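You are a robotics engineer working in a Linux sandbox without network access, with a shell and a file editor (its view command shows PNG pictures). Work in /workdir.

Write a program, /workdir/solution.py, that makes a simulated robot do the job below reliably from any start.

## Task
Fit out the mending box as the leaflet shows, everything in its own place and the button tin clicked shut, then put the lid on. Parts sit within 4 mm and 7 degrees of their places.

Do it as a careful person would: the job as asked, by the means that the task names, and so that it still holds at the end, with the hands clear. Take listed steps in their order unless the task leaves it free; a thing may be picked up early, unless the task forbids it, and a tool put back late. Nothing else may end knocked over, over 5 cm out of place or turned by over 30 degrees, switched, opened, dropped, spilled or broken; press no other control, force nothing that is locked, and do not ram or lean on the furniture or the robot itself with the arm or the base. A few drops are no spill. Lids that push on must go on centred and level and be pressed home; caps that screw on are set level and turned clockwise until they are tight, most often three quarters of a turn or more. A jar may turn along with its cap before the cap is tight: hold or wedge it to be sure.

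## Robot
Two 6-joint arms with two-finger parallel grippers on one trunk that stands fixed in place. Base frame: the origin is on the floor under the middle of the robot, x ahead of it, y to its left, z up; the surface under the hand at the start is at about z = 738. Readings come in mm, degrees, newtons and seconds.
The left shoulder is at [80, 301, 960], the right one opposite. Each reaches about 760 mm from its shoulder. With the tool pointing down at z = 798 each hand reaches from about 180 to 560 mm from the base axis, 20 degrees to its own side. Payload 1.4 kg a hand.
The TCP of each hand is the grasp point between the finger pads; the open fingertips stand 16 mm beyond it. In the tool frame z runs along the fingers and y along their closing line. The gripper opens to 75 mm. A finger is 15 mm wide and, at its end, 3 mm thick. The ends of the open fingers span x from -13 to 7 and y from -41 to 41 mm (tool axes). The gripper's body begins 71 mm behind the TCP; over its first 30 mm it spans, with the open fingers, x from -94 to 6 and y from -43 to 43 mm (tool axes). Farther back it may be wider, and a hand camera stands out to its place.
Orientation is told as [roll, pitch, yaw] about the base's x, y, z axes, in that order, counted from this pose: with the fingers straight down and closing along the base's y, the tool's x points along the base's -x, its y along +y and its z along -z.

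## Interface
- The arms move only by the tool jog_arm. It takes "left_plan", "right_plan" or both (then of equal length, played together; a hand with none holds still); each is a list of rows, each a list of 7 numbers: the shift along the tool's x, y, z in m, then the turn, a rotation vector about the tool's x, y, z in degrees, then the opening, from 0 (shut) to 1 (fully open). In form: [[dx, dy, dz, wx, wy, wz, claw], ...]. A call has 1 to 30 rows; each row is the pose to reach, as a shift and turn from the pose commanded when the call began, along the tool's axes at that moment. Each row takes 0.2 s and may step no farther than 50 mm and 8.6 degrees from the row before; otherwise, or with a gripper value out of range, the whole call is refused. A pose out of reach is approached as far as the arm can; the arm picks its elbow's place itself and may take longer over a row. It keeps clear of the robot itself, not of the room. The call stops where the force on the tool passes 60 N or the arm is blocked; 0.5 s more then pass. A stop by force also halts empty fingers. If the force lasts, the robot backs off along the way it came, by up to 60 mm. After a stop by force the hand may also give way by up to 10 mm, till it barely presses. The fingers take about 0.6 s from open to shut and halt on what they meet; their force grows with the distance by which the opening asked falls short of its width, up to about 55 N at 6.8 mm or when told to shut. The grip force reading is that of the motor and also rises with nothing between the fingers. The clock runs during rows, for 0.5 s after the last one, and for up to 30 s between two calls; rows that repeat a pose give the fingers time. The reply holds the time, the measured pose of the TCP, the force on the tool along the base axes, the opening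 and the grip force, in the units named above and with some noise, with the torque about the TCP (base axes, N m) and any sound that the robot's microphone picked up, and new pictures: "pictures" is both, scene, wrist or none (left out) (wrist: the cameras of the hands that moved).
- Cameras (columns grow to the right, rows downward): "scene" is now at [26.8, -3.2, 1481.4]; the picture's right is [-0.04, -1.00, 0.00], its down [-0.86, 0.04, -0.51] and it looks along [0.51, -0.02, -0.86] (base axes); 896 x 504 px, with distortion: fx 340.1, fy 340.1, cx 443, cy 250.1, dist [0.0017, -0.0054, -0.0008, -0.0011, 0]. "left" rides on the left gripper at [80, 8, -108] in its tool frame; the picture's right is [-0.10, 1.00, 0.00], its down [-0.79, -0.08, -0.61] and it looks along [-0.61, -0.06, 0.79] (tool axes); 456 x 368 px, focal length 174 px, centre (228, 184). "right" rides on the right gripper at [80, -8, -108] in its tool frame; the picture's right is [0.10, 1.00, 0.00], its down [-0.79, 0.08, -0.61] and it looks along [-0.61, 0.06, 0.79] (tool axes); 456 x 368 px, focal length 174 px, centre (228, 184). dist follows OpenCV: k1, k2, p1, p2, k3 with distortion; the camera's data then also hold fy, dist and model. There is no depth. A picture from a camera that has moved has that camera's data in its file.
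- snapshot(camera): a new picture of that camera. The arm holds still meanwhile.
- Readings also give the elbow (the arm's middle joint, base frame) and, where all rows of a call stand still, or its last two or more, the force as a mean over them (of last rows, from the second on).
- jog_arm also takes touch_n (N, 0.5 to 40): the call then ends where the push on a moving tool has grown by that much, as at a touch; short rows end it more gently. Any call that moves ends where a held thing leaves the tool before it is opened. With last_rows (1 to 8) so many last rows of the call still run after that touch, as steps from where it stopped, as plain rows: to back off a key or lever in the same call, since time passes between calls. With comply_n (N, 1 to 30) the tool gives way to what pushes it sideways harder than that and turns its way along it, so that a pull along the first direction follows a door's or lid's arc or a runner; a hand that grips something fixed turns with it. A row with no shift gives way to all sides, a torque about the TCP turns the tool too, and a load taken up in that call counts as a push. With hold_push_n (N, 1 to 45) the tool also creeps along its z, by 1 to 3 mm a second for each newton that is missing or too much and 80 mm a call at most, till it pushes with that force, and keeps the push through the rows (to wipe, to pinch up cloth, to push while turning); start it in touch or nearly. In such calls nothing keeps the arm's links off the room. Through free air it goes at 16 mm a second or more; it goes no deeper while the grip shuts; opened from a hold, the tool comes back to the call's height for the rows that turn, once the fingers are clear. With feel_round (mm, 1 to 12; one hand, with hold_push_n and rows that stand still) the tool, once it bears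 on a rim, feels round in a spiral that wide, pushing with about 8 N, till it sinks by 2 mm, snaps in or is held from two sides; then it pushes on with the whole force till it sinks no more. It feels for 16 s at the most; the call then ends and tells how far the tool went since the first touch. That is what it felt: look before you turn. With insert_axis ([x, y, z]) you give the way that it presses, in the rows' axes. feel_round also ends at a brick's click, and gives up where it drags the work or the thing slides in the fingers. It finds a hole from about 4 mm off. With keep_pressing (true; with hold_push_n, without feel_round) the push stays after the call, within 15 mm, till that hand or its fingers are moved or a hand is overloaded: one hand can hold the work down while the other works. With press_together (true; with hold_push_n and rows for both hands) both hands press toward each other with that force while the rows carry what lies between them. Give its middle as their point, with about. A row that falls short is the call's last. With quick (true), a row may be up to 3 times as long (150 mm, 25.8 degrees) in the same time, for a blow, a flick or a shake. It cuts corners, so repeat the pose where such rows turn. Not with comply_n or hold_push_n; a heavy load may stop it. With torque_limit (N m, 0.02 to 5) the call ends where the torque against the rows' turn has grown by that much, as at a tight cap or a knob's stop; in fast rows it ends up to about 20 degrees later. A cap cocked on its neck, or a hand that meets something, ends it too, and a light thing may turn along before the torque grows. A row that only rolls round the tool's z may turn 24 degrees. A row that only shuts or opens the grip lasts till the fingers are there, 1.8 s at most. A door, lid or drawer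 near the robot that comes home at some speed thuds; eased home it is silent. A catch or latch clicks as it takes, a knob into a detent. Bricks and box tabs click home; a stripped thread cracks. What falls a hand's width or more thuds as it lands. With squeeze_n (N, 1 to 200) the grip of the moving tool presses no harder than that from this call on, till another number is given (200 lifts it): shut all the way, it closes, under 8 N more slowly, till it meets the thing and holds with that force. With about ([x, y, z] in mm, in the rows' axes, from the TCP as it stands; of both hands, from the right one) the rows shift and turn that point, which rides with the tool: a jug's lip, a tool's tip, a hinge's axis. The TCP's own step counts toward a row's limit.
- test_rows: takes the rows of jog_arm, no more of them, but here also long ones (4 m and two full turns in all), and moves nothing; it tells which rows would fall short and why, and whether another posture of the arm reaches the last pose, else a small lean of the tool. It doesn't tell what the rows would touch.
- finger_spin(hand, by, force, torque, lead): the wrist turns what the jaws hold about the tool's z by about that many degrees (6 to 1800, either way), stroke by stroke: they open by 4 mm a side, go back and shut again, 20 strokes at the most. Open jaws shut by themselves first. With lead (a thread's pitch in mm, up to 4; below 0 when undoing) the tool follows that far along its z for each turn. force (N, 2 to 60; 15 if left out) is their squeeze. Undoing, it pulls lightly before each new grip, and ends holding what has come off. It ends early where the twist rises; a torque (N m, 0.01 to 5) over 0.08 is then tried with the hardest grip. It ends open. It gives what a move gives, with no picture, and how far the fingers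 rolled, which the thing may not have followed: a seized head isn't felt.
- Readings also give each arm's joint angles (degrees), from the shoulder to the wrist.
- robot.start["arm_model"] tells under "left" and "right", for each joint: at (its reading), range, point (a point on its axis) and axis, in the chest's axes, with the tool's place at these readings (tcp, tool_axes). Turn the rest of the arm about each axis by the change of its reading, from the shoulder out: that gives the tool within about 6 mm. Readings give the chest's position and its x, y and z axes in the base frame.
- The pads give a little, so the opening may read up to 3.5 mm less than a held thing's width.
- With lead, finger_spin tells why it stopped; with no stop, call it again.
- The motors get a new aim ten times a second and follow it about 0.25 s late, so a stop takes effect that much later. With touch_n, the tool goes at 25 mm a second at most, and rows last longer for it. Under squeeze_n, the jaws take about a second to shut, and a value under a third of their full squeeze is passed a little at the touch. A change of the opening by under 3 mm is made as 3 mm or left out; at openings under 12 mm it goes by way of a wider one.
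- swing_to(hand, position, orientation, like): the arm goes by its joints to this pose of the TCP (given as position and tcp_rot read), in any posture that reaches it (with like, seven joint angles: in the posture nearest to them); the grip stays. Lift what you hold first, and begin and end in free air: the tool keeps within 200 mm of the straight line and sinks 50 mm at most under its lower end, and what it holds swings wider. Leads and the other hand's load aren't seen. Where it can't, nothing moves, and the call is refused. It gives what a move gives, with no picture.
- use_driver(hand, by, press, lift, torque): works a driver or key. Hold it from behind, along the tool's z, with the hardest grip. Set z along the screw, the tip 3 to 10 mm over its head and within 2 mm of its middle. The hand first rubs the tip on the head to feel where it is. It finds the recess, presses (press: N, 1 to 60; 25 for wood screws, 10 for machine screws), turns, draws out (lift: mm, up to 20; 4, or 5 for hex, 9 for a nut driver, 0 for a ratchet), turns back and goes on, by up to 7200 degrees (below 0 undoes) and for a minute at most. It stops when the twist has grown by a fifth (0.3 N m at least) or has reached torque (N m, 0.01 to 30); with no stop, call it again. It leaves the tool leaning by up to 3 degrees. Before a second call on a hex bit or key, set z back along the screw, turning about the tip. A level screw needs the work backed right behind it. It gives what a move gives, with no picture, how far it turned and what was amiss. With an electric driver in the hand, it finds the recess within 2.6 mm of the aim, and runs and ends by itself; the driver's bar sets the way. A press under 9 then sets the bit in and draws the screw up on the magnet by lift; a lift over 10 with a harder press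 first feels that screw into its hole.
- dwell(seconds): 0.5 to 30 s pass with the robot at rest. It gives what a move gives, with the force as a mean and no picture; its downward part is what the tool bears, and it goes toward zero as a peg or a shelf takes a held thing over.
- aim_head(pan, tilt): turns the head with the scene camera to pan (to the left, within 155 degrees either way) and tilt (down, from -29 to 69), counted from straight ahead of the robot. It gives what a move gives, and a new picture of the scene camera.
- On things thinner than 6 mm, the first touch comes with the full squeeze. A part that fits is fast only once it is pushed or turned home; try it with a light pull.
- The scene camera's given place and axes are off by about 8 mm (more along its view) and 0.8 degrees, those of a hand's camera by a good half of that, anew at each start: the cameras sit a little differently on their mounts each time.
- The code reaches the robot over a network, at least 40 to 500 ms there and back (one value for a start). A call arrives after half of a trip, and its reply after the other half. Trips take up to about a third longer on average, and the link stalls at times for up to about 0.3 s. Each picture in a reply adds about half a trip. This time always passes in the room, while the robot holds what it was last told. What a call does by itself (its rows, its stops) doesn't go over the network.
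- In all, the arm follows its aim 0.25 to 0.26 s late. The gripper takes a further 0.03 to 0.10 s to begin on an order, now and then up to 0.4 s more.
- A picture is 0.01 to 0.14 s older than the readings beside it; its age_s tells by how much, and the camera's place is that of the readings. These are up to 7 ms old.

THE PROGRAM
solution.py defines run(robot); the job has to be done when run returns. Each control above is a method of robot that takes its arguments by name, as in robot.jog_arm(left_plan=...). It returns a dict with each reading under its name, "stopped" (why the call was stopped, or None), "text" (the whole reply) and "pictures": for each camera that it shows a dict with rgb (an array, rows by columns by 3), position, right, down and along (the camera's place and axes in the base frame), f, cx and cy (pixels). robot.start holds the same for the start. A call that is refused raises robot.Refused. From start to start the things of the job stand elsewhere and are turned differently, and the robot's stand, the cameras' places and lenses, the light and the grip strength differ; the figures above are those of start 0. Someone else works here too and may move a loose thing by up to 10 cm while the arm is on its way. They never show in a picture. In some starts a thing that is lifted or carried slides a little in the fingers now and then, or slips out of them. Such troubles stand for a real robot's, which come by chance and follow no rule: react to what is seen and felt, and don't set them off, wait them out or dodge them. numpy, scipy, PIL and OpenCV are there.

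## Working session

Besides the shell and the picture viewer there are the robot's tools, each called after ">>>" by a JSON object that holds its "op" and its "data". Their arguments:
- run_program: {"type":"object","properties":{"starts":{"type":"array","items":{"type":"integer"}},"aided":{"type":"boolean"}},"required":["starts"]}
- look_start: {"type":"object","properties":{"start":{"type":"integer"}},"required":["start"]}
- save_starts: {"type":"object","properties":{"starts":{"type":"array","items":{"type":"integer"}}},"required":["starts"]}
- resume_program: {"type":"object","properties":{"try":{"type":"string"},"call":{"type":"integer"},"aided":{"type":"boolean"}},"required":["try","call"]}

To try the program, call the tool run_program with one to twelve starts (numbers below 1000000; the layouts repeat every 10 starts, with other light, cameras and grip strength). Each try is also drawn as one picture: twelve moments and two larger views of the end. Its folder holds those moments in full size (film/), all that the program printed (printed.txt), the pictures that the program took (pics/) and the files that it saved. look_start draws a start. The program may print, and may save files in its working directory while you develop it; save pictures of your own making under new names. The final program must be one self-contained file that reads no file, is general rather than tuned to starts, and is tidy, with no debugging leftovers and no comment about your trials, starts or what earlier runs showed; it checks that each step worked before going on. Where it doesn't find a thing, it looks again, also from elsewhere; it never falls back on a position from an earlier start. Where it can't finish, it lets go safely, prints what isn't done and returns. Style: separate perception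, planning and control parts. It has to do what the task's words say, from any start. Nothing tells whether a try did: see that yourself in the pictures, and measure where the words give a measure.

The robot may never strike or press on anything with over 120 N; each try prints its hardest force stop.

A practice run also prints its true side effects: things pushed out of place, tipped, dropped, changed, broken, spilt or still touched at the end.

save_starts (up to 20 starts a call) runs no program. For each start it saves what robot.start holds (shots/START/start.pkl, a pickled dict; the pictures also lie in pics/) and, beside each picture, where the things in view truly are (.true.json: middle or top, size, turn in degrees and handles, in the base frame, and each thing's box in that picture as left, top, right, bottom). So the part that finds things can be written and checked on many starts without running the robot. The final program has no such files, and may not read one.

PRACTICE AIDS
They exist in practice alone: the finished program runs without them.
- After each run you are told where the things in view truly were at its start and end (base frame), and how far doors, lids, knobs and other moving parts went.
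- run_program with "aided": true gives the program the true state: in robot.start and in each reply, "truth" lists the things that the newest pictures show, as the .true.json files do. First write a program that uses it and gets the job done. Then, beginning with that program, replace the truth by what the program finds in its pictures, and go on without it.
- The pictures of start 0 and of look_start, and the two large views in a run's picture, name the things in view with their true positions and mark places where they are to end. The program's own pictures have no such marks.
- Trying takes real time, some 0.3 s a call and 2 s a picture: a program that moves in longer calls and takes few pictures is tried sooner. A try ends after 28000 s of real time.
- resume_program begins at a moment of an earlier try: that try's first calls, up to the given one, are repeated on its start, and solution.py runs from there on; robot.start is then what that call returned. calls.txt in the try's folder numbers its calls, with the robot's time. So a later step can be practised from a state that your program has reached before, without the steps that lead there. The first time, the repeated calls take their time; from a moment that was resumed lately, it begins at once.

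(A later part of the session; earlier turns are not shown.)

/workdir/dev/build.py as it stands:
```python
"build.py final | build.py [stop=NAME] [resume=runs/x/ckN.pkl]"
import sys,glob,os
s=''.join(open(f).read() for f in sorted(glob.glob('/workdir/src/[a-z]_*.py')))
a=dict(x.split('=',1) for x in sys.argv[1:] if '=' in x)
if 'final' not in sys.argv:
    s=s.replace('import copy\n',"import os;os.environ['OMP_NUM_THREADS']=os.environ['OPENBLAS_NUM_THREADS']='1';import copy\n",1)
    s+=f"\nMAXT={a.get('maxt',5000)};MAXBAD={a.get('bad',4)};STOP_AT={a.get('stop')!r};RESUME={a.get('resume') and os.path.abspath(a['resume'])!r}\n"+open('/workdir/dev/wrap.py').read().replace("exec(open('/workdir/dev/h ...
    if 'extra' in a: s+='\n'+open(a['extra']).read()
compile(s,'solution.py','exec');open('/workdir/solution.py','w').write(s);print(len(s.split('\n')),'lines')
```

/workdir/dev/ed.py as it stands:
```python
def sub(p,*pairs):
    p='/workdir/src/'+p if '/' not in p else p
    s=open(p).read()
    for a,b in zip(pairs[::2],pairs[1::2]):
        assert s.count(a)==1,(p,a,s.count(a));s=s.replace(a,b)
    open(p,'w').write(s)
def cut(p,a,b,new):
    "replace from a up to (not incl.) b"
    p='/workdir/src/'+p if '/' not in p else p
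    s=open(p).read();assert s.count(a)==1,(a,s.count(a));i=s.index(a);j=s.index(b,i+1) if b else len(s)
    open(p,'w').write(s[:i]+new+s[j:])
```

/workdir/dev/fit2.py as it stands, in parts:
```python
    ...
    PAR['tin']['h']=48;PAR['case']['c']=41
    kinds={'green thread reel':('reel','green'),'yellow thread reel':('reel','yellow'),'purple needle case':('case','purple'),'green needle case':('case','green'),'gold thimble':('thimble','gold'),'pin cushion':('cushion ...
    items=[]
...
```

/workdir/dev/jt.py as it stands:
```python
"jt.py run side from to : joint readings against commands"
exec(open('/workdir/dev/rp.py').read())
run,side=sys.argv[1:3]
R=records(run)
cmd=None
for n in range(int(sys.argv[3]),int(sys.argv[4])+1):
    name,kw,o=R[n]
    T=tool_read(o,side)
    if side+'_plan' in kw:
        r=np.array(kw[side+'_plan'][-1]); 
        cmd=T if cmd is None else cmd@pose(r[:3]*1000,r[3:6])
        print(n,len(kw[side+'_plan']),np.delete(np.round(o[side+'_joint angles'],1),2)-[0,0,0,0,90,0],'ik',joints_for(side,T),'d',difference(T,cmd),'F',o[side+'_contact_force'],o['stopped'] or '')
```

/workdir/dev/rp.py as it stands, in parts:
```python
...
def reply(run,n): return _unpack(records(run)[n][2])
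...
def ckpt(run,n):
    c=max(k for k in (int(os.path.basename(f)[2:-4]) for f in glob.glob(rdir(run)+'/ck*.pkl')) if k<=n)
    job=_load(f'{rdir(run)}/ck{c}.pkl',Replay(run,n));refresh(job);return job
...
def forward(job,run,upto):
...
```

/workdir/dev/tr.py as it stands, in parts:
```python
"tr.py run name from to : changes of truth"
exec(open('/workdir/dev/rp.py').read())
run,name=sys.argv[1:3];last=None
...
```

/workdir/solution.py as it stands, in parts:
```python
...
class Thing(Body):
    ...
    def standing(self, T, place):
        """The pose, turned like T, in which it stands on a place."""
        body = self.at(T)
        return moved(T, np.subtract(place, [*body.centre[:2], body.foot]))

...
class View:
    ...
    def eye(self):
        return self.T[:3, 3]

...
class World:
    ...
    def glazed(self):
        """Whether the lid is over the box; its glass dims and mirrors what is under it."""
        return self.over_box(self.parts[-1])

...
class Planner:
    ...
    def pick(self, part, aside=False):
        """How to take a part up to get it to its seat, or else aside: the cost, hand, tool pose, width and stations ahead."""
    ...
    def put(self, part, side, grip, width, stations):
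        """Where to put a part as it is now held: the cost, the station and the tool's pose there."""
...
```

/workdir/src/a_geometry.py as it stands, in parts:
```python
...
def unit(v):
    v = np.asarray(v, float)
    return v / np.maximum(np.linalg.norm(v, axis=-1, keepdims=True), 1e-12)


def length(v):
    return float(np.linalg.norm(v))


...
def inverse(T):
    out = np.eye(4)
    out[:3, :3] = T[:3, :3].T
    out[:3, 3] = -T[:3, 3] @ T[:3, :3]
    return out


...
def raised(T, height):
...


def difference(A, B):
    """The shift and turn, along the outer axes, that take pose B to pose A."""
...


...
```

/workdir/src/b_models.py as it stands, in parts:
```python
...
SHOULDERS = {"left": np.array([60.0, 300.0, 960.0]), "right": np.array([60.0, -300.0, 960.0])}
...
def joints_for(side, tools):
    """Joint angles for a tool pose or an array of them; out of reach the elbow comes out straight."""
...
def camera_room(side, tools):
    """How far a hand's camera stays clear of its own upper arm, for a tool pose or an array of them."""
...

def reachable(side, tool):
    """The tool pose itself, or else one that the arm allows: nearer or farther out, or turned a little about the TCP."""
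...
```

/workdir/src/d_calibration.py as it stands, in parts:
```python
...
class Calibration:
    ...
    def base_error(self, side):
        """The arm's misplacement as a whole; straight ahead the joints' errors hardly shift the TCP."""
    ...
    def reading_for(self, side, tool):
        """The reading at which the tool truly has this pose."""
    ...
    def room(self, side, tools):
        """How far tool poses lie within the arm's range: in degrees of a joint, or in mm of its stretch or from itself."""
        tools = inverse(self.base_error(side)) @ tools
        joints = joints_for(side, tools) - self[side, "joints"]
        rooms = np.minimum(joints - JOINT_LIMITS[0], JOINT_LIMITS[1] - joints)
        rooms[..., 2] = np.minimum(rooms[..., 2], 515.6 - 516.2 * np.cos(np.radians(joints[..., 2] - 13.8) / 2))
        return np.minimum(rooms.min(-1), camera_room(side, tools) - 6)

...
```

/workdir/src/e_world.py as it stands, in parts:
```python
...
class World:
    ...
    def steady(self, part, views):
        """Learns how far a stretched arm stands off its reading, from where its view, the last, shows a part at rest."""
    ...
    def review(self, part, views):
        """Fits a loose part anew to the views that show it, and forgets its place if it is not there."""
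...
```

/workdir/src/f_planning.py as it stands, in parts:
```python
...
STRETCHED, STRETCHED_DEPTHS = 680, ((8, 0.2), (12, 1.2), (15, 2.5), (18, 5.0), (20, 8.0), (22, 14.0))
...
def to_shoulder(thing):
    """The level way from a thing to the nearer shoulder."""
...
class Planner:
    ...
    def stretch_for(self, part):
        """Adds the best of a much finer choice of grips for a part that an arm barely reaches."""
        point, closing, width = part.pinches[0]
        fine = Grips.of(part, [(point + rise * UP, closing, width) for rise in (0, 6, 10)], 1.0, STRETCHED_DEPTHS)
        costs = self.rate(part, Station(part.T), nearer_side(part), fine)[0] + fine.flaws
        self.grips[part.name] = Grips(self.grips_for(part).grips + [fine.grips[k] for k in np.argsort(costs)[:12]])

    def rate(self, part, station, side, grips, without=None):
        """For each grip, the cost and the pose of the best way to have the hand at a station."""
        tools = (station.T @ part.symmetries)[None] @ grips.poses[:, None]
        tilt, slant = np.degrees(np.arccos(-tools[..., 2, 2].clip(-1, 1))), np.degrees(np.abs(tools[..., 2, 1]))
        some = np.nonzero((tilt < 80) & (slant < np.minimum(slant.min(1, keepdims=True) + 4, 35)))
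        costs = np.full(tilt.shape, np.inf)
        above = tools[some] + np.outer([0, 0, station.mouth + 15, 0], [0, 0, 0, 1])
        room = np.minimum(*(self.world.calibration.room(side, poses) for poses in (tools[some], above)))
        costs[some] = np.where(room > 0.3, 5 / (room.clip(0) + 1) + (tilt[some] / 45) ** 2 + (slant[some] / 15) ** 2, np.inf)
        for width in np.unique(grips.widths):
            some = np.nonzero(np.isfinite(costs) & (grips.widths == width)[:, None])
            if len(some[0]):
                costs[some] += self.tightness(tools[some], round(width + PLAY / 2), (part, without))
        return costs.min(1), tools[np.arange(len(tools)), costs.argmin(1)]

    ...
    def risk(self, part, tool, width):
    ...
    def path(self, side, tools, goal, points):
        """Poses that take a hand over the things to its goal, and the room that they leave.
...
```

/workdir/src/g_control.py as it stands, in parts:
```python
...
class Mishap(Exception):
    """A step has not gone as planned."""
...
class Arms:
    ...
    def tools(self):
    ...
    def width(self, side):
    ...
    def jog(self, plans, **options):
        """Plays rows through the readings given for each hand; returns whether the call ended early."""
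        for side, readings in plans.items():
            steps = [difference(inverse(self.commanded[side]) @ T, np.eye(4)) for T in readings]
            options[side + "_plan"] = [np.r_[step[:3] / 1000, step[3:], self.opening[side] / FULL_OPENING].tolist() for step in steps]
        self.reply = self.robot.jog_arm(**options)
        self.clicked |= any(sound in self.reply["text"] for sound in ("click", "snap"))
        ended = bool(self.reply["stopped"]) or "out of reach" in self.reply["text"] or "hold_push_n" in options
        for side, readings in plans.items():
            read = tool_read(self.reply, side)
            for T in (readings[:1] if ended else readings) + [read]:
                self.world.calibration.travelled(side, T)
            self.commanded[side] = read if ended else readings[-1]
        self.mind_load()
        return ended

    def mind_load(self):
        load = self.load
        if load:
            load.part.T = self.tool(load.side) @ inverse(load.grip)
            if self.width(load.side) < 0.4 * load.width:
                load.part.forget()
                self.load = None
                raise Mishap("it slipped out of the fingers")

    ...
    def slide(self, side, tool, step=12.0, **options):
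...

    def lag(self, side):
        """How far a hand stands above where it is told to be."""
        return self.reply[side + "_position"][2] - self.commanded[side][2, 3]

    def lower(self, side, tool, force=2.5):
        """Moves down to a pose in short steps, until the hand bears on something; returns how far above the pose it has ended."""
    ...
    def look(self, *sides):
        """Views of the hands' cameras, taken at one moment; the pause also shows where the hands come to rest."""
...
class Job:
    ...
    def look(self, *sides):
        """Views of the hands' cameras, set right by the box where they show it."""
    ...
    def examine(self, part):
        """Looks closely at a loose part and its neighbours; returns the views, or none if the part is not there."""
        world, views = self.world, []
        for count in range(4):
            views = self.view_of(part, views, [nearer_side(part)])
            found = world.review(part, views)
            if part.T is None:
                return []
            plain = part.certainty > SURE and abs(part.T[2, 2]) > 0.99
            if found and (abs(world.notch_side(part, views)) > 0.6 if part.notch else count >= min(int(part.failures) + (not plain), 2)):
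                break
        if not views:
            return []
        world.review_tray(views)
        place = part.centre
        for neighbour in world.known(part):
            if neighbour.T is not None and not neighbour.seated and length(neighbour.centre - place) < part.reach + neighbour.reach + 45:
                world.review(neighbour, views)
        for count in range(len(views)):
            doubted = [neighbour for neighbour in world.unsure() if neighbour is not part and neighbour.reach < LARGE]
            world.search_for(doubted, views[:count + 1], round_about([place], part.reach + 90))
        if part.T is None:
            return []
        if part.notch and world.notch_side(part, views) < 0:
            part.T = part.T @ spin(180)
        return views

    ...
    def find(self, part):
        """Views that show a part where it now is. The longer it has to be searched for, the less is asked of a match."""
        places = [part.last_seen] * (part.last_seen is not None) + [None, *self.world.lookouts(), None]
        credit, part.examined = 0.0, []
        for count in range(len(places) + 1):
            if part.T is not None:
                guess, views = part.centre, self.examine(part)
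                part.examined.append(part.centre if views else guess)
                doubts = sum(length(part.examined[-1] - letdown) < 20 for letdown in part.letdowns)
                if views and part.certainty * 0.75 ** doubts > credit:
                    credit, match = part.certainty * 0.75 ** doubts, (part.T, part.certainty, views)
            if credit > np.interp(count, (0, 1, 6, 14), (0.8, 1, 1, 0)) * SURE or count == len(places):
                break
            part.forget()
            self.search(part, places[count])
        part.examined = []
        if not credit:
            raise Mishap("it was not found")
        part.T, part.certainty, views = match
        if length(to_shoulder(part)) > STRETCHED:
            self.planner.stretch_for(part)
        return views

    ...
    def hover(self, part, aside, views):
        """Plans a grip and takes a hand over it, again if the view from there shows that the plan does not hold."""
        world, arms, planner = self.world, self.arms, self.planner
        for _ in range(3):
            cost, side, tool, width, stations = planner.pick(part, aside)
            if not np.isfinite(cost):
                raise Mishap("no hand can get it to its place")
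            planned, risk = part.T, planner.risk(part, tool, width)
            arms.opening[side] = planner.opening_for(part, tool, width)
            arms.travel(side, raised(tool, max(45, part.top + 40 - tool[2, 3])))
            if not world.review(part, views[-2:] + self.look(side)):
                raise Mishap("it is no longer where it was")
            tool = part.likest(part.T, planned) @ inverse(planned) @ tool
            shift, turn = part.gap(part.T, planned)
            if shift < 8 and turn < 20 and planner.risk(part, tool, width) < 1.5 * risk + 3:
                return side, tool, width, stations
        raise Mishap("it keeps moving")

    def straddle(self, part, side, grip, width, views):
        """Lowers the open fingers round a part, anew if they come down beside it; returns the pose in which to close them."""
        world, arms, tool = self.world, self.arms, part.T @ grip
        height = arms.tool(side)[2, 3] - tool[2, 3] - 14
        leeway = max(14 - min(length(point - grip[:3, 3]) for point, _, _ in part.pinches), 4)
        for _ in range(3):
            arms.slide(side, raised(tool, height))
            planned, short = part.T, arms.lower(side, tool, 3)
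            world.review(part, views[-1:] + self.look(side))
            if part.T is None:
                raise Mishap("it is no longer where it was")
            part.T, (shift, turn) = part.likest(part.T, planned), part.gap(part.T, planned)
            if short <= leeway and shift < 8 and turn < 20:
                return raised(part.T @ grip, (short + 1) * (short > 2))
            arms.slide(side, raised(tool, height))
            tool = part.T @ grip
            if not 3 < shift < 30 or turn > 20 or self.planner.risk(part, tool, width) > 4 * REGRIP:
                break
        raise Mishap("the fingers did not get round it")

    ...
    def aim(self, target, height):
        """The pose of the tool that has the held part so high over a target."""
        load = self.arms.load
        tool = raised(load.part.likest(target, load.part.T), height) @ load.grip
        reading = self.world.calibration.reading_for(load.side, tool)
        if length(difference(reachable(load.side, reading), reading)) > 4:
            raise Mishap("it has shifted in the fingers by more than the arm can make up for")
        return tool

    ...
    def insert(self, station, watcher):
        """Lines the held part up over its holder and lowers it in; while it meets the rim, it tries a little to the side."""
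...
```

```bash
cd /workdir && python dev/jt.py 030_start21 right 114 119;  python dev/jt.py 030_start18 left 688 693
```

```text
114 1 [46.4 71.7 21.4 63.6 27.6 49.7] ik [46.5 71.7 21.5 63.6 27.7 49.7] d [0. 0. 0. 0. 0. 0.] F [-0.2, -1.3, 0.2] 
115 3 [45.9 69.2 33.2 54.7 27.6 49.7] ik [46.  69.  33.7 54.4 27.6 49.6] d [ 0.2 -0.7  0.3 -0.1 -0.1 -0. ] F [0.7, 0.6, 0.4] 
116 1 [45.9 69.3 33.2 54.7 27.7 49.7] ik [45.9 69.4 32.9 54.9 27.6 49.6] d [ 0.5 -0.9 -0.1 -0.1  0.  -0.1] F [-1.0, -1.3, -0.3] 
117 1 [45.2 74.6 21.  63.7 25.1 49.8] ik [45.2 74.3 21.5 63.4 25.1 49.8] d [ 0.9 -1.6 -0.3 -0.5 -0.2 -0. ] F [-0.5, 0.2, -0.6] 
118 22 [45.2 76.9 17.9 63.9 25.6 49.8] ik [45.2 76.5 18.7 63.5 25.6 49.8] d [ 4.2 -1.9  1.7 -0.4 -0.9 -0.4] F [-0.3, -0.8, 0.2] 
119 5 [45.1 70.9 20.1 67.9 25.7 49.8] ik [45.1 70.9 20.1 67.9 25.7 49.8] d [ 0.9 -1.9 -3.  -0.4  0.2 -0.1] F [-2.1, -1.2, 0.0] 
688 1 [-34.3  34.9 106.6  38.5   1.3  76.7] ik [ 34.3  34.9 106.6  38.5  -1.3 -76.7] d [0. 0. 0. 0. 0. 0.] F [0.2, -0.1, 0.8] 
689 1 [-34.3  35.8 106.9  37.4   1.3  76.8] ik [ 34.3  35.8 106.8  37.4  -1.3 -76.8] d [ 0.3  0.1 -0.9  0.  -0.   0. ] F [-0.8, -1.2, 0.0] 
690 1 [-34.3  35.9 107.1  37.    1.3  76.8] ik [ 34.3  35.9 107.   37.   -1.3 -76.7] d [ 0.1 -0.1  3.   0.  -0.1 -0.1] F [-0.2, 2.8, 9.0] 
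691 1 [-34.3  35.9 107.   37.2   1.3  76.8] ik [ 34.2  35.9 107.   37.1  -1.3 -76.8] d [ 0.3 -0.2  0.3  0.  -0.  -0. ] F [-0.2, -0.5, 4.4] 
692 1 [-34.3  35.9 107.   37.2   1.3  76.8] ik [ 34.2  35.9 107.   37.1  -1.3 -76.8] d [ 0.3 -0.2  0.3  0.  -0.  -0. ] F [-1.5, -0.3, 5.2] 
693 3 [-34.6  32.7 105.8  41.6   0.8  76.7] ik [ 34.6  32.7 105.7  41.7  -0.8 -76.7] d [-0.8 -0.2 -2.9 -0.4 -0.2  0.2] F [0.6, -0.1, 0.0] 
```

```bash
cd /workdir && python - <<'E'
import sys; sys.path.insert(0,'dev')
from ed import *
sub('src/g_control.py','''            if self.width(load.side) < 0.4 * load.width:''','''            if self.width(load.side) < 0.4 * load.width or "left the tool" in str(self.reply["stopped"]):''',
'''    def lag(self, side):''','''    def shortfall(self, side, tool):
        """By how many mm and degrees a true pose lies beyond what the arm can do."""
        reading = self.world.calibration.reading_for(side, tool)
        return length(difference(reachable(side, reading), reading))

    def lag(self, side):''',
'''        reading = self.world.calibration.reading_for(load.side, tool)
        if length(difference(reachable(load.side, reading), reading)) > 4:''','''        if self.arms.shortfall(load.side, tool) > 4:''',
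'''            found = world.review(part, views)
''','''            found = views and world.review(part, world.steady(part, views))
''','''        if length(to_shoulder(part)) > STRETCHED:
            self.planner.stretch_for(part)
''','''        self.planner.stretch_for(part)
''','''            if not world.review(part, views[-2:] + self.look(side)):''','''            if not world.review(part, world.steady(part, views[-2:] + self.look(side))):''',
'''planner.risk(part, tool, width) < 1.5 * risk + 3:
                return side, tool, width, stations
''','''planner.risk(part, tool, width) < 1.5 * risk + 3 and arms.shortfall(side, tool) < 3:
                return side, tool, width, stations
            planner.stretch_for(part)
''','''for point, _, _ in part.pinches), 4)''','''for point, _, _ in part.pinches), 6)''',
'''            planned, short = part.T, arms.lower(side, tool, 3)
            world.review(part, views[-1:] + self.look(side))
            if part.T is None:
                raise Mishap("it is no longer where it was")
''','''            short = arms.lower(side, tool, 3)
            between_fingers = inverse(arms.tool(side)) @ part.T
            world.review(part, world.steady(part, views[-1:] + self.look(side)))
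            if part.T is None:
                raise Mishap("it is no longer where it was")
            planned = arms.tool(side) @ between_fingers
''','''            arms.slide(side, raised(tool, height))
            tool = part.T @ grip
''','''            arms.slide(side, raised(arms.tool(side), height - short))
            tool = part.T @ grip
''')
sub('src/f_planning.py','''        """Adds the best of a much finer choice of grips for a part that an arm barely reaches."""
''','''        """Adds the best of a much finer choice of grips, if an arm barely reaches the part."""
        if length(to_shoulder(part)) < STRETCHED:
            return
''','''        costs[some] = np.where(room > 0.3, 5 / (room.clip(0) + 1) + (tilt[some] / 45) ** 2 + (slant[some] / 15) ** 2, np.inf)
''','''        cramp = 5 / (room.clip(0) + 1) + (12 - room).clip(0) * station.mouth / 100
        costs[some] = np.where(room > 0.3, cramp + (tilt[some] / 45) ** 2 + (slant[some] / 15) ** 2, np.inf)
''')
sub('src/d_calibration.py','''        joints = joints_for(side, tools) - self[side, "joints"]
''','''        tools[..., :3, 3] -= self[side, "stretch"][0] * unit((tools[..., :3, 3] - SHOULDERS[side]) * (1, 1, 0))
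        joints = joints_for(side, tools) - self[side, "joints"]
''','''        tools = inverse(self.base_error(side)) @ tools
''','''        tools = inverse(self.base_error(side)) @ tools
        from_itself = camera_room(side, tools) - 6
''','np.minimum(rooms.min(-1), camera_room(side, tools) - 6)','np.minimum(rooms.min(-1), from_itself)')
E
grep -h "left the tool" runs/0[23]*/log.txt | sed -E 's/ +/ /g' | cut -c1-150; sed -n 1,60p dev/wrap.py | cut -c1-220
```

```text
 790 1535s . jog l 10 [379.9, 315.4, 872.8] F [0.8, 0.3, -1.0] w 9.9 stopped in row 10 (left hand): the held thing left the tool; the commanded pose i


# ---------------- DEV WRAPPER ----------------
import os,sys,time,pickle,traceback,io
np.set_printoptions(suppress=True,linewidth=220,precision=1)
cv2.setNumThreads(1)
_G=globals()
class _P(pickle.Pickler):
    def persistent_id(s,o):
        if isinstance(o,type) and _G.get(o.__name__) is o and o.__module__==Body.__module__: return o.__name__
        if o is PLATFORM: return 'PLATFORM'
class _U(pickle.Unpickler):
    def persistent_load(s,n): return _G[n]
class D: bad=0;n=0;log=None;depth=0;truth={};job=None;t0=time.time();pics=True;rt=0;fresh={}
def LOG(*a): print(f'{D.n:4d} {D.rt:5.0f}s '+' '*D.depth,*a,file=D.log,flush=True)
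def _tn(n): return {'box lid':'mending box lid','box':'mending box'}.get(n,n.replace(' reel',' thread reel').rstrip(' 12'))
def _st(p):
    if p is None or p.T is None: return 'None'
    L=D.truth.get(_tn(p.name),[]);s=f'{p.centre.round(1)} tilt {angle_between(p.T[:3,2],UP):.0f} cert {p.certainty:.2f}'
    if L: s+=f" terr {min((p.centre-t['centre'] for t in L),key=length).round(1)}"+('' if D.fresh[_tn(p.name)]==D.n else '(old)')
    return s
def _pack(o):
    o=dict(o);o['pictures']={c:{**p,'rgb':cv2.imencode('.png',np.asarray(p['rgb']),[cv2.IMWRITE_PNG_COMPRESSION,1])[1]} for c,p in (o.get('pictures') or {}).items()};return o
def _unpack(o):
    o=dict(o);o['pictures']={c:{**p,'rgb':cv2.imdecode(p['rgb'],1)} for c,p in o['pictures'].items()};return o
def _seen(name,kw,o):
    D.n+=1;D.rt=o['t'];T={}
    for t in o.get('truth') or []: T.setdefault(t['name'],[]).append(t);D.fresh[t['name']]=D.n
    D.truth.update(T)
    sides=[c for c in SIDES if c+'_plan' in kw];c=sides[-1] if sides else 'left'
    extra=[l for l in o['text'].split('\n') if not l.startswith(('t:','left_','right_','chest','head','left joints allow','right joints allow','pictures','truth')) and 'pics/' not in l]
    LOG('.',name[:3],''.join(x[0] for x in sides),len(kw.get(c+'_plan',[])),{k:(np.round(v,2).tolist() if isinstance(v,list) else v) for k,v in kw.items() if '_plan' not in k} or '',o[c+'_position'],'F',o[c+'_contact_for
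class Rec:
    def __init__(s,r): s.r,s.start,s.Refused,s.f=r,r.start,r.Refused,open('rec.pkl','wb');pickle.dump((D.n,'start',{},_pack(r.start)),s.f)
    def __getattr__(s,name):
        def call(**kw):
            if os.path.exists('/workdir/STOP') or time.time()-D.t0>MAXT: raise KeyboardInterrupt
            o=getattr(s.r,name)(**kw);_seen(name,kw,o);pickle.dump((D.n,name,kw,_pack(o)),s.f);s.f.flush();return o
        return call
def _ov(tag,body,views,world):
    if not D.pics or body is None or body.T is None or not views: return
    ims=[]
    for v in views[-3:]:
        c=v.project(body.centre).clip(0,v.size);r=float(np.clip(1.5*body.reach*v.f/length(body.centre-v.eye),30,190));s=150/r
        M=np.array([[s,0,150-c[0]*s],[0,s,150-c[1]*s]]);im=cv2.warpAffine(np.clip(v.rgb*1.15,0,255).astype(np.uint8),M,(300,300),flags=cv2.INTER_CUBIC)
        w=body.outward(body.edges(v.eye)[0]);w=w[v.sees(w,[body]+world.fixed()+world.known(body)+v.hands,.3)]
        for p in v.project(w): cv2.circle(im,tuple(np.int32((M@[*p,1])*16).tolist()),10,(0,255,255),-1,cv2.LINE_AA,4)
        ims.append(im)
    im=np.hstack(ims)[...,::-1].copy();cv2.putText(im,f'{D.n} {tag} {body.name}',(3,14),0,.5,(0,255,255),1)
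    os.makedirs('ov',exist_ok=True);cv2.imwrite(f"ov/{D.n:04d}_{tag}_{body.name.replace(' ','_')}.jpg",im)
def _hook(cls,name,after=None,before=None):
    f=getattr(cls,name)
    def g(s,*a,**k):
        if before: before(s,*a,**k)
        t=time.process_time();D.depth+=1
        try: r=f(s,*a,**k)
        except Exception as e:
            if not hasattr(e,'told'):
                e.told=1;LOG('MISHAP',name,e);D.bad+=1
                if not isinstance(e,Mishap): traceback.print_exc(file=D.log)
```

```bash
cd /workdir && python - <<'E'
import sys; sys.path.insert(0,'dev')
from ed import *
sub('src/g_control.py',''' or "left the tool" in str(self.reply["stopped"]):''',''':''',
'''        for side, readings in plans.items():
            read = tool_read''','''        if "left the tool" in self.reply["text"]:
            self.reply = self.robot.dwell(seconds=1.5)
        for side, readings in plans.items():
            read = tool_read''')
E
python dev/build.py bad=7 maxt=7000 && python -m pyflakes solution.py 2>/dev/null | head; cat > /tmp/t.py <<'E'
exec(open('/workdir/dev/rp.py').read())
run='030_start17'
job=ckpt(run,442);w=job.world
V=forward(job,run,451)
p=[q for q in w.parts if q.name=='red reel'][0]
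p.T=p.standing(np.eye(4),(804.5,326.5,w.table));p.certainty=.5
for n in (454,464,476,508,516):
    V2=forward(job,run,n)
    w.review(p,w.steady(p,V[451]+V2[n]));print(w.calibration['left','stretch'])
job.planner.stretch_for(p);job.planner.pick(p)
job=ckpt('030_start14',474);w=job.world
p=[q for q in w.parts if q.name=='gold thimble'][0]
r=job.planner.pick(p);print(camera_room('left',r[2]),[job.arms.shortfall('left',raised(r[2],h)) for h in (0,20,45,90)])
job=ckpt('030_start15',404);w=job.world
p=[q for q in w.parts if q.name=='black reel'][0];p.T=p.standing(np.eye(4),(803.5,196.3,w.table))
job.planner.stretch_for(p);r=job.planner.pick(p);job.planner.put(p,r[1],inverse(p.T)@r[2],r[3],r[4])
job=ckpt('030_start12',787);w=job.world
job.planner.pick(w.parts[-1],w.glazed())
E
python /tmp/t.py | grep -v register | cut -c1-160
```

```text
2837 lines
 454     0s  review red reel True [804.9 326.6 767.1] tilt 0 cert 0.52 terr [ 5.9  3.6 -1.9] [0.4s]
[  5.5 -12.6 -15.9]
 464     0s  review red reel True [804.6 326.5 767.3] tilt 0 cert 0.48 terr [ 5.6  3.5 -1.7] [0.2s]
[  6.6 -13.6 -16.2]
 476     0s  review red reel True [804.7 326.5 767.2] tilt 0 cert 0.48 terr [ 5.7  3.5 -1.8] [0.2s]
[  6.1 -12.8 -17.1]
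 508     0s  review red reel True [804.7 326.5 767.2] tilt 0 cert 0.54 terr [ 5.7  3.5 -1.8] [0.2s]
[  6.2 -11.9 -15.5]
 516     0s  review red reel True [804.8 326.5 767.2] tilt 0 cert 0.41 terr [ 5.8  3.5 -1.8] [0.2s]
[  5.5 -12.1 -17.2]
 516     0s  pick red reel cost 22.0 left [791. 327. 800.] tilt 66 width 24.809361754184977 stations 36 [4.1s]
 474     0s  pick gold thimble cost inf None None width None stations 0 [0.1s]Traceback (most recent call last):
  File "/tmp/t.py", line 13, in <module>
    r=job.planner.pick(p);print(camera_room('left',r[2]),[job.arms.shortfall('left',raised(r[2],h)) for h in (0,20,45,90)])
                                ~~~~~~~~~~~^^^^^^^^^^^^^
  File "/workdir/src/b_models.py", line 56, in camera_room
    azimuth, lean = np.radians(np.moveaxis(joints_for(side, tools)[..., :2, None], -2, 0))
                                           ~~~~~~~~~~^^^^^^^^^^^^^
  File "/workdir/src/b_models.py", line 39, in joints_for
    x, z = tools[..., :3, 0], tools[..., :3, 2]
           ~~~~~^^^^^^^^^^^^
TypeError: 'NoneType' object is not subscriptable
```

```bash
cd /workdir && ls && wc -l src/*.py && cat /tmp/t.py && cat dev/rp.py
```

```text
crop.py
dev
pics
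runs
shots
solution.py
src
start0
v
   342 src/a_geometry.py
   323 src/b_models.py
   201 src/c_vision.py
   226 src/c_vision2.py
   161 src/d_calibration.py
   559 src/e_world.py
   310 src/f_planning.py
   593 src/g_control.py
  2715 total
exec(open('/workdir/dev/rp.py').read())
run='030_start17'
job=ckpt(run,442);w=job.world
V=forward(job,run,451)
p=[q for q in w.parts if q.name=='red reel'][0]
p.T=p.standing(np.eye(4),(804.5,326.5,w.table));p.certainty=.5
for n in (454,464,476,508,516):
    V2=forward(job,run,n)
    w.review(p,w.steady(p,V[451]+V2[n]));print(w.calibration['left','stretch'])
job.planner.stretch_for(p);job.planner.pick(p)
job=ckpt('030_start14',474);w=job.world
p=[q for q in w.parts if q.name=='gold thimble'][0]
r=job.planner.pick(p);print(camera_room('left',r[2]),[job.arms.shortfall('left',raised(r[2],h)) for h in (0,20,45,90)])
job=ckpt('030_start15',404);w=job.world
p=[q for q in w.parts if q.name=='black reel'][0];p.T=p.standing(np.eye(4),(803.5,196.3,w.table))
job.planner.stretch_for(p);r=job.planner.pick(p);job.planner.put(p,r[1],inverse(p.T)@r[2],r[3],r[4])
job=ckpt('030_start12',787);w=job.world
job.planner.pick(w.parts[-1],w.glazed())
"exec this: replay helpers.  job=replay('006_start5',ck=None,until=N)"
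exec(open('/workdir/dev/dv.py').read())
STOP_AT=RESUME=None;MAXBAD=99
exec(compile(open('/workdir/dev/wrap.py').read(),'/workdir/dev/wrap.py','exec'))
D.pics=False;D.log=sys.stdout
def rdir(run): return sorted(glob.glob(f'/workdir/runs/{run}*'),key=len)[0]
@functools.lru_cache(2)
def records(run):
    R={};f=open(rdir(run)+'/rec.pkl','rb')
    try:
        while True: r=pickle.load(f);R[r[0]]=r[1:]
    except Exception: return R
def reply(run,n): return _unpack(records(run)[n][2])
class End(BaseException): pass
class Replay:
    Refused=ValueError
    def __init__(s,run,until): s.run,s.until,s.start=run,until,reply(run,0)
    def __getattr__(s,name):
        def call(**kw):
            if D.n>=s.until or D.n+1 not in records(s.run): raise End
            n0,k0,o=records(s.run)[D.n+1]
            if n0!=name or set(k0)!=set(kw): LOG('DIVERGED',n0,list(k0),name,list(kw));raise End
            o=_unpack(o);_seen(name,kw,o);return o
        return call
def ckpt(run,n):
    c=max(k for k in (int(os.path.basename(f)[2:-4]) for f in glob.glob(rdir(run)+'/ck*.pkl')) if k<=n)
    job=_load(f'{rdir(run)}/ck{c}.pkl',Replay(run,n));refresh(job);return job
def replay(run,until,fresh=False):
    try:
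        if fresh: D.n=0;job=Job(Replay(run,until));job.get_bearings()
        else: job=ckpt(run,until-1)
        job.fit_out()
    except End: pass
    return job
def forward(job,run,upto):
    "advance the calibration through recorded calls without replaying decisions; returns {n:[views]}"
    V={};w=job.world
    for n in range(D.n+1,upto+1):
        o=reply(run,n);D.n=n;job.arms.reply=o
        for t in o.get('truth') or []: D.truth[t['name']]=[u for u in o['truth'] if u['name']==t['name']];D.fresh[t['name']]=n
        for c in SIDES: w.calibration.travelled(c,tool_read(o,c))
        for c in o['pictures']:
            v=w.view(o,c);V.setdefault(n,[]).append(v)
            if c!='scene' and w.overlooks_box(v): w.register(v)
    return V
```

```bash
cd /workdir && cat src/f_planning.py
```

```text
# ======================================================================================
# Planning
# ======================================================================================

CEILING = 88.0
APART = 42.0
REGRIP = 5.0
PLAY = 11.0

# How far beyond the TCP a pinch may lie, and what counts against that.
DEPTHS = ((3, 0.0), (8, 0.2), (12, 1.2), (18, 5.0))
STRETCHED, STRETCHED_DEPTHS = 680, ((8, 0.2), (12, 1.2), (15, 2.5), (18, 5.0), (20, 8.0), (22, 14.0))


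def other(side):
    return SIDES[side == "left"]


def nearer_side(thing):
    return min(SIDES, key=lambda side: length(thing.centre - SHOULDERS[side]))


def to_shoulder(thing):
    """The level way from a thing to the nearer shoulder."""
    return (SHOULDERS[nearer_side(thing)] - thing.centre) * (1, 1, 0)


def arm_bodies(side, tool):
    return [hand_body(FULL_OPENING).at(tool)] + limb_bodies(side, tool)


def drawn_in(side, azimuth, roll=0.0):
    """The pose of a hand that is held high and near its shoulder."""
    return joint_frames(side, (azimuth, 3, 102, 68, 0, roll))[-1]


def off_platform(tool, points):
    """The tool's pose, shifted ahead as far as keeps some points of it off the edge of the robot's own platform."""
    (_, _, low), (front, side, high) = PLATFORM.bounds[0]
    xs, ys, zs = carry(tool, points).T
    nearness = np.minimum(np.interp(zs, (low - 30, low - 10, high + 15, high + 45), (0, 1, 1, 0)), (side + 45 - np.abs(ys)).clip(0) / 30)
    return moved(tool, (((front + 20 - xs).clip(0) * nearness).max(), 0, 0))


class Grips:
    """Ways to hold a part: poses of the tool in the part's frame, with the width held and what counts against each."""

    def __init__(self, grips):
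        self.grips = list(grips)
        self.poses, self.widths, self.flaws = map(np.array, zip(*self.grips))

    @classmethod
    def of(cls, part, pinches, step=7.5, depths=DEPTHS):
        grips, body = [], part.at(np.eye(4))
        for rank, (point, closing, width) in enumerate(pinches):
            endwise = part.turns == ROUND and closing[2] > 0
            for y in (closing, -closing)[:1 + (endwise or part.turns != ROUND)]:
                pinch = pose(point)
                pinch[:3, :3] = np.c_[np.cross(y, np.roll(y, 1)), y, np.roll(y, 1)]
                for angle, (depth, flaw) in itertools.product([0] if endwise else np.arange(0, 360, step), depths):
                    grip = pinch @ pose(turn=(0, angle, 0)) @ pose(-UP * depth)
                    pads = carry(grip, [(x, width / 2 - 1.5, np.clip(12, depth - 6, depth)) for x in (0, 4.5)])
                    if body.distance(pads, 5).min() < 0.7 and body.distance(carry(grip, hand_points(round(width) + 8)), 5).min() > 2:
                        hidden = max(52 - angle_between(carry(grip, CAMERA.middle) - point, UP), 0) * part.swivels
                        grips.append((grip, width, flaw + 0.5 * rank ** 2 + hidden / 10))
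        return cls(grips)


class Station:
    """A pose in which a part is taken up or put down; onward is the cost of getting it from there to its seat."""

    def __init__(self, T, mouth=0.0, onward=np.inf):
        self.T, self.mouth, self.onward, self.costs = T, mouth, onward, None


class Planner:
    """Chooses grips, places, viewpoints and paths. Its costs are about 1 for each slight risk."""

    def __init__(self, world):
        self.world, self.grips, self.random = world, {}, np.random.default_rng(0)

    # ---- grips

    def grips_for(self, part):
        if part.name not in self.grips:
            self.grips[part.name] = Grips.of(part, part.pinches)
        return self.grips[part.name]

    def stretch_for(self, part):
        """Adds the best of a much finer choice of grips, if an arm barely reaches the part."""
        if length(to_shoulder(part)) < STRETCHED:
            return
        point, closing, width = part.pinches[0]
        fine = Grips.of(part, [(point + rise * UP, closing, width) for rise in (0, 6, 10)], 1.0, STRETCHED_DEPTHS)
        costs = self.rate(part, Station(part.T), nearer_side(part), fine)[0] + fine.flaws
        self.grips[part.name] = Grips(self.grips_for(part).grips + [fine.grips[k] for k in np.argsort(costs)[:12]])

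    def rate(self, part, station, side, grips, without=None):
        """For each grip, the cost and the pose of the best way to have the hand at a station."""
        tools = (station.T @ part.symmetries)[None] @ grips.poses[:, None]
        tilt, slant = np.degrees(np.arccos(-tools[..., 2, 2].clip(-1, 1))), np.degrees(np.abs(tools[..., 2, 1]))
        some = np.nonzero((tilt < 80) & (slant < np.minimum(slant.min(1, keepdims=True) + 4, 35)))
        costs = np.full(tilt.shape, np.inf)
        above = tools[some] + np.outer([0, 0, station.mouth + 15, 0], [0, 0, 0, 1])
        room = np.minimum(*(self.world.calibration.room(side, poses) for poses in (tools[some], above)))
        cramp = 5 / (room.clip(0) + 1) + (12 - room).clip(0) * station.mouth / 100
        costs[some] = np.where(room > 0.3, cramp + (tilt[some] / 45) ** 2 + (slant[some] / 15) ** 2, np.inf)
        for width in np.unique(grips.widths):
            some = np.nonzero(np.isfinite(costs) & (grips.widths == width)[:, None])
            if len(some[0]):
                costs[some] += self.tightness(tools[some], round(width + PLAY / 2), (part, without))
        return costs.min(1), tools[np.arange(len(tools)), costs.argmin(1)]

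    def tightness(self, tools, opening, ignored):
        """The cost of how near a hand in each of some poses, and on its way down there, comes to things."""
        world, hand = self.world, hand_points(opening)
        leeway = 1 + np.linalg.norm(hand - (0, 0, 10), axis=1) / 45
        points = carry_all(tools, hand)
        floor = np.minimum(clearance(points, world.trays, 15), points[..., 2] - world.table)
        bodies = [body for body in world.fixed() + world.known() if body not in world.trays and body not in ignored]
        beside = clearance(points, bodies, 25)
        beside[:, ::3] = np.minimum(beside[:, ::3], clearance(points[:, ::3] + UP * 25, bodies, 25))
        beside = np.minimum(beside, clearance(points + UP * 65, [PLATFORM] + world.furniture, 25))
        floor, beside = (np.where(gaps < limit, gaps / leeway, 15).min(1) for gaps, limit in ((floor, 15), (beside, 25)))
        costs = 3 / (floor.clip(0) + 0.5) + 18 / (beside.clip(-1) + 1.6) + 25 * (-1 - beside).clip(0) - 1.2
        return np.where((floor > 0.3) & (beside > -2), costs, np.inf)

    def risk(self, part, tool, width):
        return self.tightness(tool[None], round(width + PLAY / 2), (part,))[0]

    def opening_for(self, part, tool, width):
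        """The opening that leaves the fingers the most room between a part and its neighbours."""
        plays = np.array([1.8, 1.4, 1, 0.75, 0.5, 0.35]) * PLAY
        openings = np.minimum(width + plays, FULL_OPENING).round()
        return openings[np.argmin([self.tightness(tool[None], opening, (part,))[0] + 30 / play for opening, play in zip(openings, plays)])]

    def costs_at(self, part, station, without=None):
        """The cost of each grip at a station, for each hand."""
        if station.costs is None:
            station.costs, station.tools = map(np.array, zip(*(
                self.rate(part, station, side, self.grips_for(part), without) for side in SIDES)))
        return station.costs

    # ---- routes of parts

    def free_spots(self, part):
        """Places on the table and its trays that have the most room round them."""
        world = self.world
        things = [Body("", [solid], tray.T, tray.scale) for tray in world.trays for solid in tray.solids[1:]]
        room = room_within(grown(world.top, -25) & ~footprints([world.box, PLATFORM] + things + world.furniture + world.known(part)))
        merit = np.where((room > part.reach + 5) & (REACHES.min(0) < 600) & (REACHES.min(0) > 200),
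                         np.minimum(room, 70) - 0.2 * REACHES.max(0).clip(520, 750), -np.inf)
        spots = []
        while len(spots) < 7 and np.isfinite(merit.max()):
            spot = MAP[np.unravel_index(merit.argmax(), merit.shape)]
            merit[np.linalg.norm(MAP - spot, axis=-1) < 110] = -np.inf
            spots.append(spot + UP * world.ground(spot, part))
        return spots

    def resting_places(self, part):
        """Poses in which a part can be put down; a long one also has room where it came from."""
        places = [T for T in part.origins if part.reach > LONG and not self.world.over_box(part.at(T))]
        return places + [part.standing(way, spot) for spot in self.free_spots(part) for way in part.ways_to_rest(45)]

    def stopovers(self, part, seat):
        """Stations at which a part can be put down and taken anew on the way to its seat."""
        world, flaws = self.world, self.grips_for(part).flaws
        stations = [Station(world.seat(twin), twin.mouth) for twin in world.parts if twins(part, twin) and not twin.seated]
        if part.paint != "ply":
            stations = [Station(T) for T in self.resting_places(part)]
        for _ in range(3):
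            onward = np.min([self.costs_at(part, station) + station.onward for station in stations + [seat]], 0)
            for station in stations:
                station.onward = (station.costs + flaws + onward).min() + REGRIP
        return stations

    def dumps(self, part):
        """Stations at which to be rid of a held part: at rest if that can be, or else as it is held."""
        anyhow = [part.standing(spin(turn) @ part.T, spot + 10 * UP) for spot in self.free_spots(part) for turn in range(0, 360, 45)]
        return [Station(T, 0.0, 0.0) for T in self.resting_places(part)] + [Station(T, 0.0, 50.0) for T in anyhow]

    def seat_station(self, part):
        return Station(self.world.seat(part), part.mouth, 0.0)

    def pick(self, part, aside=False):
        """How to take a part up to get it to its seat, or else aside: the cost, hand, tool pose, width and stations ahead."""
        start, seat, grips = Station(part.T), self.seat_station(part), self.grips_for(part)
        taking, stations = self.costs_at(part, start) + grips.flaws, [] if aside else [seat]
        if not np.isfinite(taking).any():
            return np.inf, None, None, None, []
        totals = taking + self.costs_at(part, seat)
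        if aside or totals.min() > taking.min() + (seat.costs + grips.flaws).min() + REGRIP:
            stations += [station for station in self.stopovers(part, seat) if part.gap(station.T, part.T)[0] > 20 + 100 * aside]
            totals = taking + np.min([station.costs + station.onward for station in stations] + [taking + np.inf], 0)
        chance = self.random.random(totals.shape) * part.failures
        hand, grip = np.unravel_index((totals + chance).argmin(), totals.shape)
        return totals[hand, grip], SIDES[hand], start.tools[hand, grip], grips.widths[grip], stations

    def put(self, part, side, grip, width, stations):
        """Where to put a part as it is now held: the cost, the station and the tool's pose there."""
        choice = np.inf, None, None
        for station in sorted(stations, key=lambda station: station.onward):
            if station.onward < choice[0]:
                (cost,), (tool,) = self.rate(part, station, side, Grips([(grip, width, 0)]))
                choice = min(choice, (cost + station.onward, station, tool), key=lambda option: option[0])
        return choice

    def difficulty(self, part, without=None):
        """The least cost of taking a part up at all."""
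        return (self.costs_at(part, Station(part.T), without) + self.grips_for(part).flaws).min()

    def hindrance(self, part):
        """A loose part that had better be moved before this one is taken, if there is one."""
        cost, culprit = min(self.difficulty(part), 60), None
        for neighbour in self.world.neighbours(part) if cost > 3 * REGRIP else ():
            beside = neighbour.centre[2] > part.foot and length(neighbour.centre - part.centre) < part.reach + neighbour.reach + 110
            if beside and not neighbour.seated:
                detour = self.difficulty(part, neighbour) + 2 * REGRIP
                if detour < cost and detour + self.difficulty(neighbour) < cost:
                    cost, culprit = detour + self.difficulty(neighbour), neighbour
        return culprit

    def press(self, part):
        """The hand, and its pose, to bear on the middle of a lid with shut fingers."""
        top = pose(UP * part.corners[:, 2].max() * part.scale)
        fingers = Grips((top @ spin(turn) @ pose(turn=(0, 180 + tilt, 0)) @ pose((-1, 0, -15)), 0, 0)
                        for tilt in range(-50, 51, 5) for turn in range(0, 360 // part.turns, 15))
        options = [(*self.rate(part, Station(self.world.seat(part)), side, fingers), side) for side in SIDES]
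        costs, tools, side = min(options, key=lambda option: option[0].min())
        return side, tools[costs.argmin()] if np.isfinite(costs.min()) else None

    # ---- viewpoints

    def viewpoint(self, side, tools, body, eyes=(), margin=18.0, busy=()):
        """A pose from which a hand's camera sees a body well, and differently from some eyes, with its cost.

        tools are the present poses of both hands; if the other one cannot make way, busy are the poses that it will take.
        """
        world, mount, count = self.world, self.world.calibration.mounts[side], 900
        low, high = np.transpose([(-25, 25), (115, 190), (-40, 40), (-105, 105), (-0.4, 0.4), (-0.7, -0.2), (140, 260)])
        draws = self.random.uniform(low, high, (count, 7))
        turns = Rotation.from_euler("ZYX", draws[:, :3] + (heading(body.centre - SHOULDERS[side]), 0, 0), degrees=True)
        distance = draws[:, 6] + margin + 90 * (np.arange(count) % 5 == 0)
        poses = np.tile(np.eye(4), (count, 1, 1))
        poses[:, :3, :3] = (turns * Rotation.from_euler("z", draws[:, 3:4], degrees=True)).as_matrix()
        aims = carry(mount, unit(np.c_[draws[:, 4:6], np.ones(count)]) * distance[:, None])
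        poses[:, :3, 3] = body.centre - np.einsum("nij,nj->ni", poses[:, :3, :3], aims)
        points, lenses = carry_all(poses, hand_points(FULL_OPENING)), carry_all(poses, mount[None, :3, 3])[:, 0]
        arm = [limb for tool in busy for limb in arm_bodies(other(side), tool)]
        feasible = ((world.calibration.room(side, poses) > 4) & (points[..., 2].min(1) > world.table + CEILING + margin - 18)
                    & (clearance(points, world.fixed() + world.known(), margin).min(1) >= margin)
                    & (clearance(points, arm, APART + 25).min(1) >= APART + 25))
        rays = unit(lenses - body.centre)
        joints = joints_for(side, poses)
        costs = distance / 60 + np.abs(joints - joints_for(side, tools[side])).max(1) / 120 + (-OUTWARD[side] * joints[:, 0] / 45).clip(0) ** 3
        costs += ((50 - joints[:, 2]) / 10).clip(0)
        costs += sum(2.5 * np.abs(rays @ unit(eye - body.centre)) ** 3 for eye in eyes) + 6 * np.maximum(0.6 - rays[:, 2], 0)
        hiding = [thing for thing in world.fixed() + world.known() if thing.name != body.name] + arm
        sizes = np.ptp(body.corners, axis=0)
        faces = np.abs(rays @ body.T[:3, :3]) @ (sizes.min() / sizes)
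        marks = body.samples()
        if busy:
            marks = np.vstack([marks + 6 * unit(marks - body.centre), body.outward(np.vstack([8 * ring(9), 8 * ring(9) + 12 * UP]))])
        options = [(costs[k] - 1.5 * min(faces[k], 1) + 5 * (1 - unhidden(marks, lenses[k], hiding, 5).mean()), poses[k])
                   for k in np.argsort(np.where(feasible, costs - 1.5 * faces, np.inf))[:min(feasible.sum(), 45)]
                   if self.limb_room(side, poses[k], arm) > 20]
        options.sort(key=lambda option: option[0])
        return next((option for option in options[:8] if not busy or self.path(
            side, tools, option[1], hand_points(FULL_OPENING))[1] > 18), (np.inf, None))

    # ---- paths

    def limb_room(self, side, tool, arm):
        """How far the forearm and wrist stay from the other arm and the furniture."""
        joints = np.array([frame[:3, 3] for frame in joint_frames(side, joints_for(side, tool))])
        points = np.vstack([np.linspace(joints[2], joints[3], 7), joints[4]])
        return min(clearance(points, arm, 150).min() - APART, clearance(points, self.world.furniture, 100).min()) - 42

    def path(self, side, tools, goal, points):
        """Poses that take a hand over the things to its goal, and the room that they leave.

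        points lie on the hand and on what it holds, in the tool's frame.
        """
        world, arm = self.world, arm_bodies(other(side), tools[other(side)])
        ends = [joints_for(side, T) for T in (tools[side], goal)]
        near = [drawn_in(side, joints[0], joints[5]) for joints in ends]

        def aloft(T, ceiling):
            return off_platform(raised(T, max(world.table + ceiling - carry(T, points)[:, 2].min(), 0)), points)

        def room(poses):
            hand = carry_all(np.array(poses), points)
            beside = clearance(hand, world.furniture + [PLATFORM], 25).min(1)
            allowance = np.max([25 - beside[k] - 0.15 * np.abs(hand - hand[k]).max((1, 2)) for k in (0, -1)], 0)
            return min((beside + allowance.clip(0)).min(), clearance(hand, arm, APART + 25).min() - APART,
                       *(self.limb_room(side, T, arm) for T in poses[::-2]))

        options = []
        for ceiling, detour in ((CEILING, []), (1.7 * CEILING, []), (CEILING, near[:1]), (CEILING, near[1:]), (CEILING, near)):
            stops = [joints_for(side, T) for T in (aloft(tools[side], ceiling), *detour, aloft(goal, ceiling))]
            poses = [tools[side], aloft(tools[side], ceiling)]
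            for a, b in zip(stops, stops[1:]):
                poses += [aloft(joint_frames(side, q)[-1], ceiling) for q in np.linspace(a, b, 2 + int(np.abs(a - b).max() / 4))[1:-1]]
            poses += [aloft(goal, ceiling), goal]
            options.append((poses, room(poses)))
            if options[-1][1] > 18:
                break
        return max(options, key=lambda option: option[1])
```

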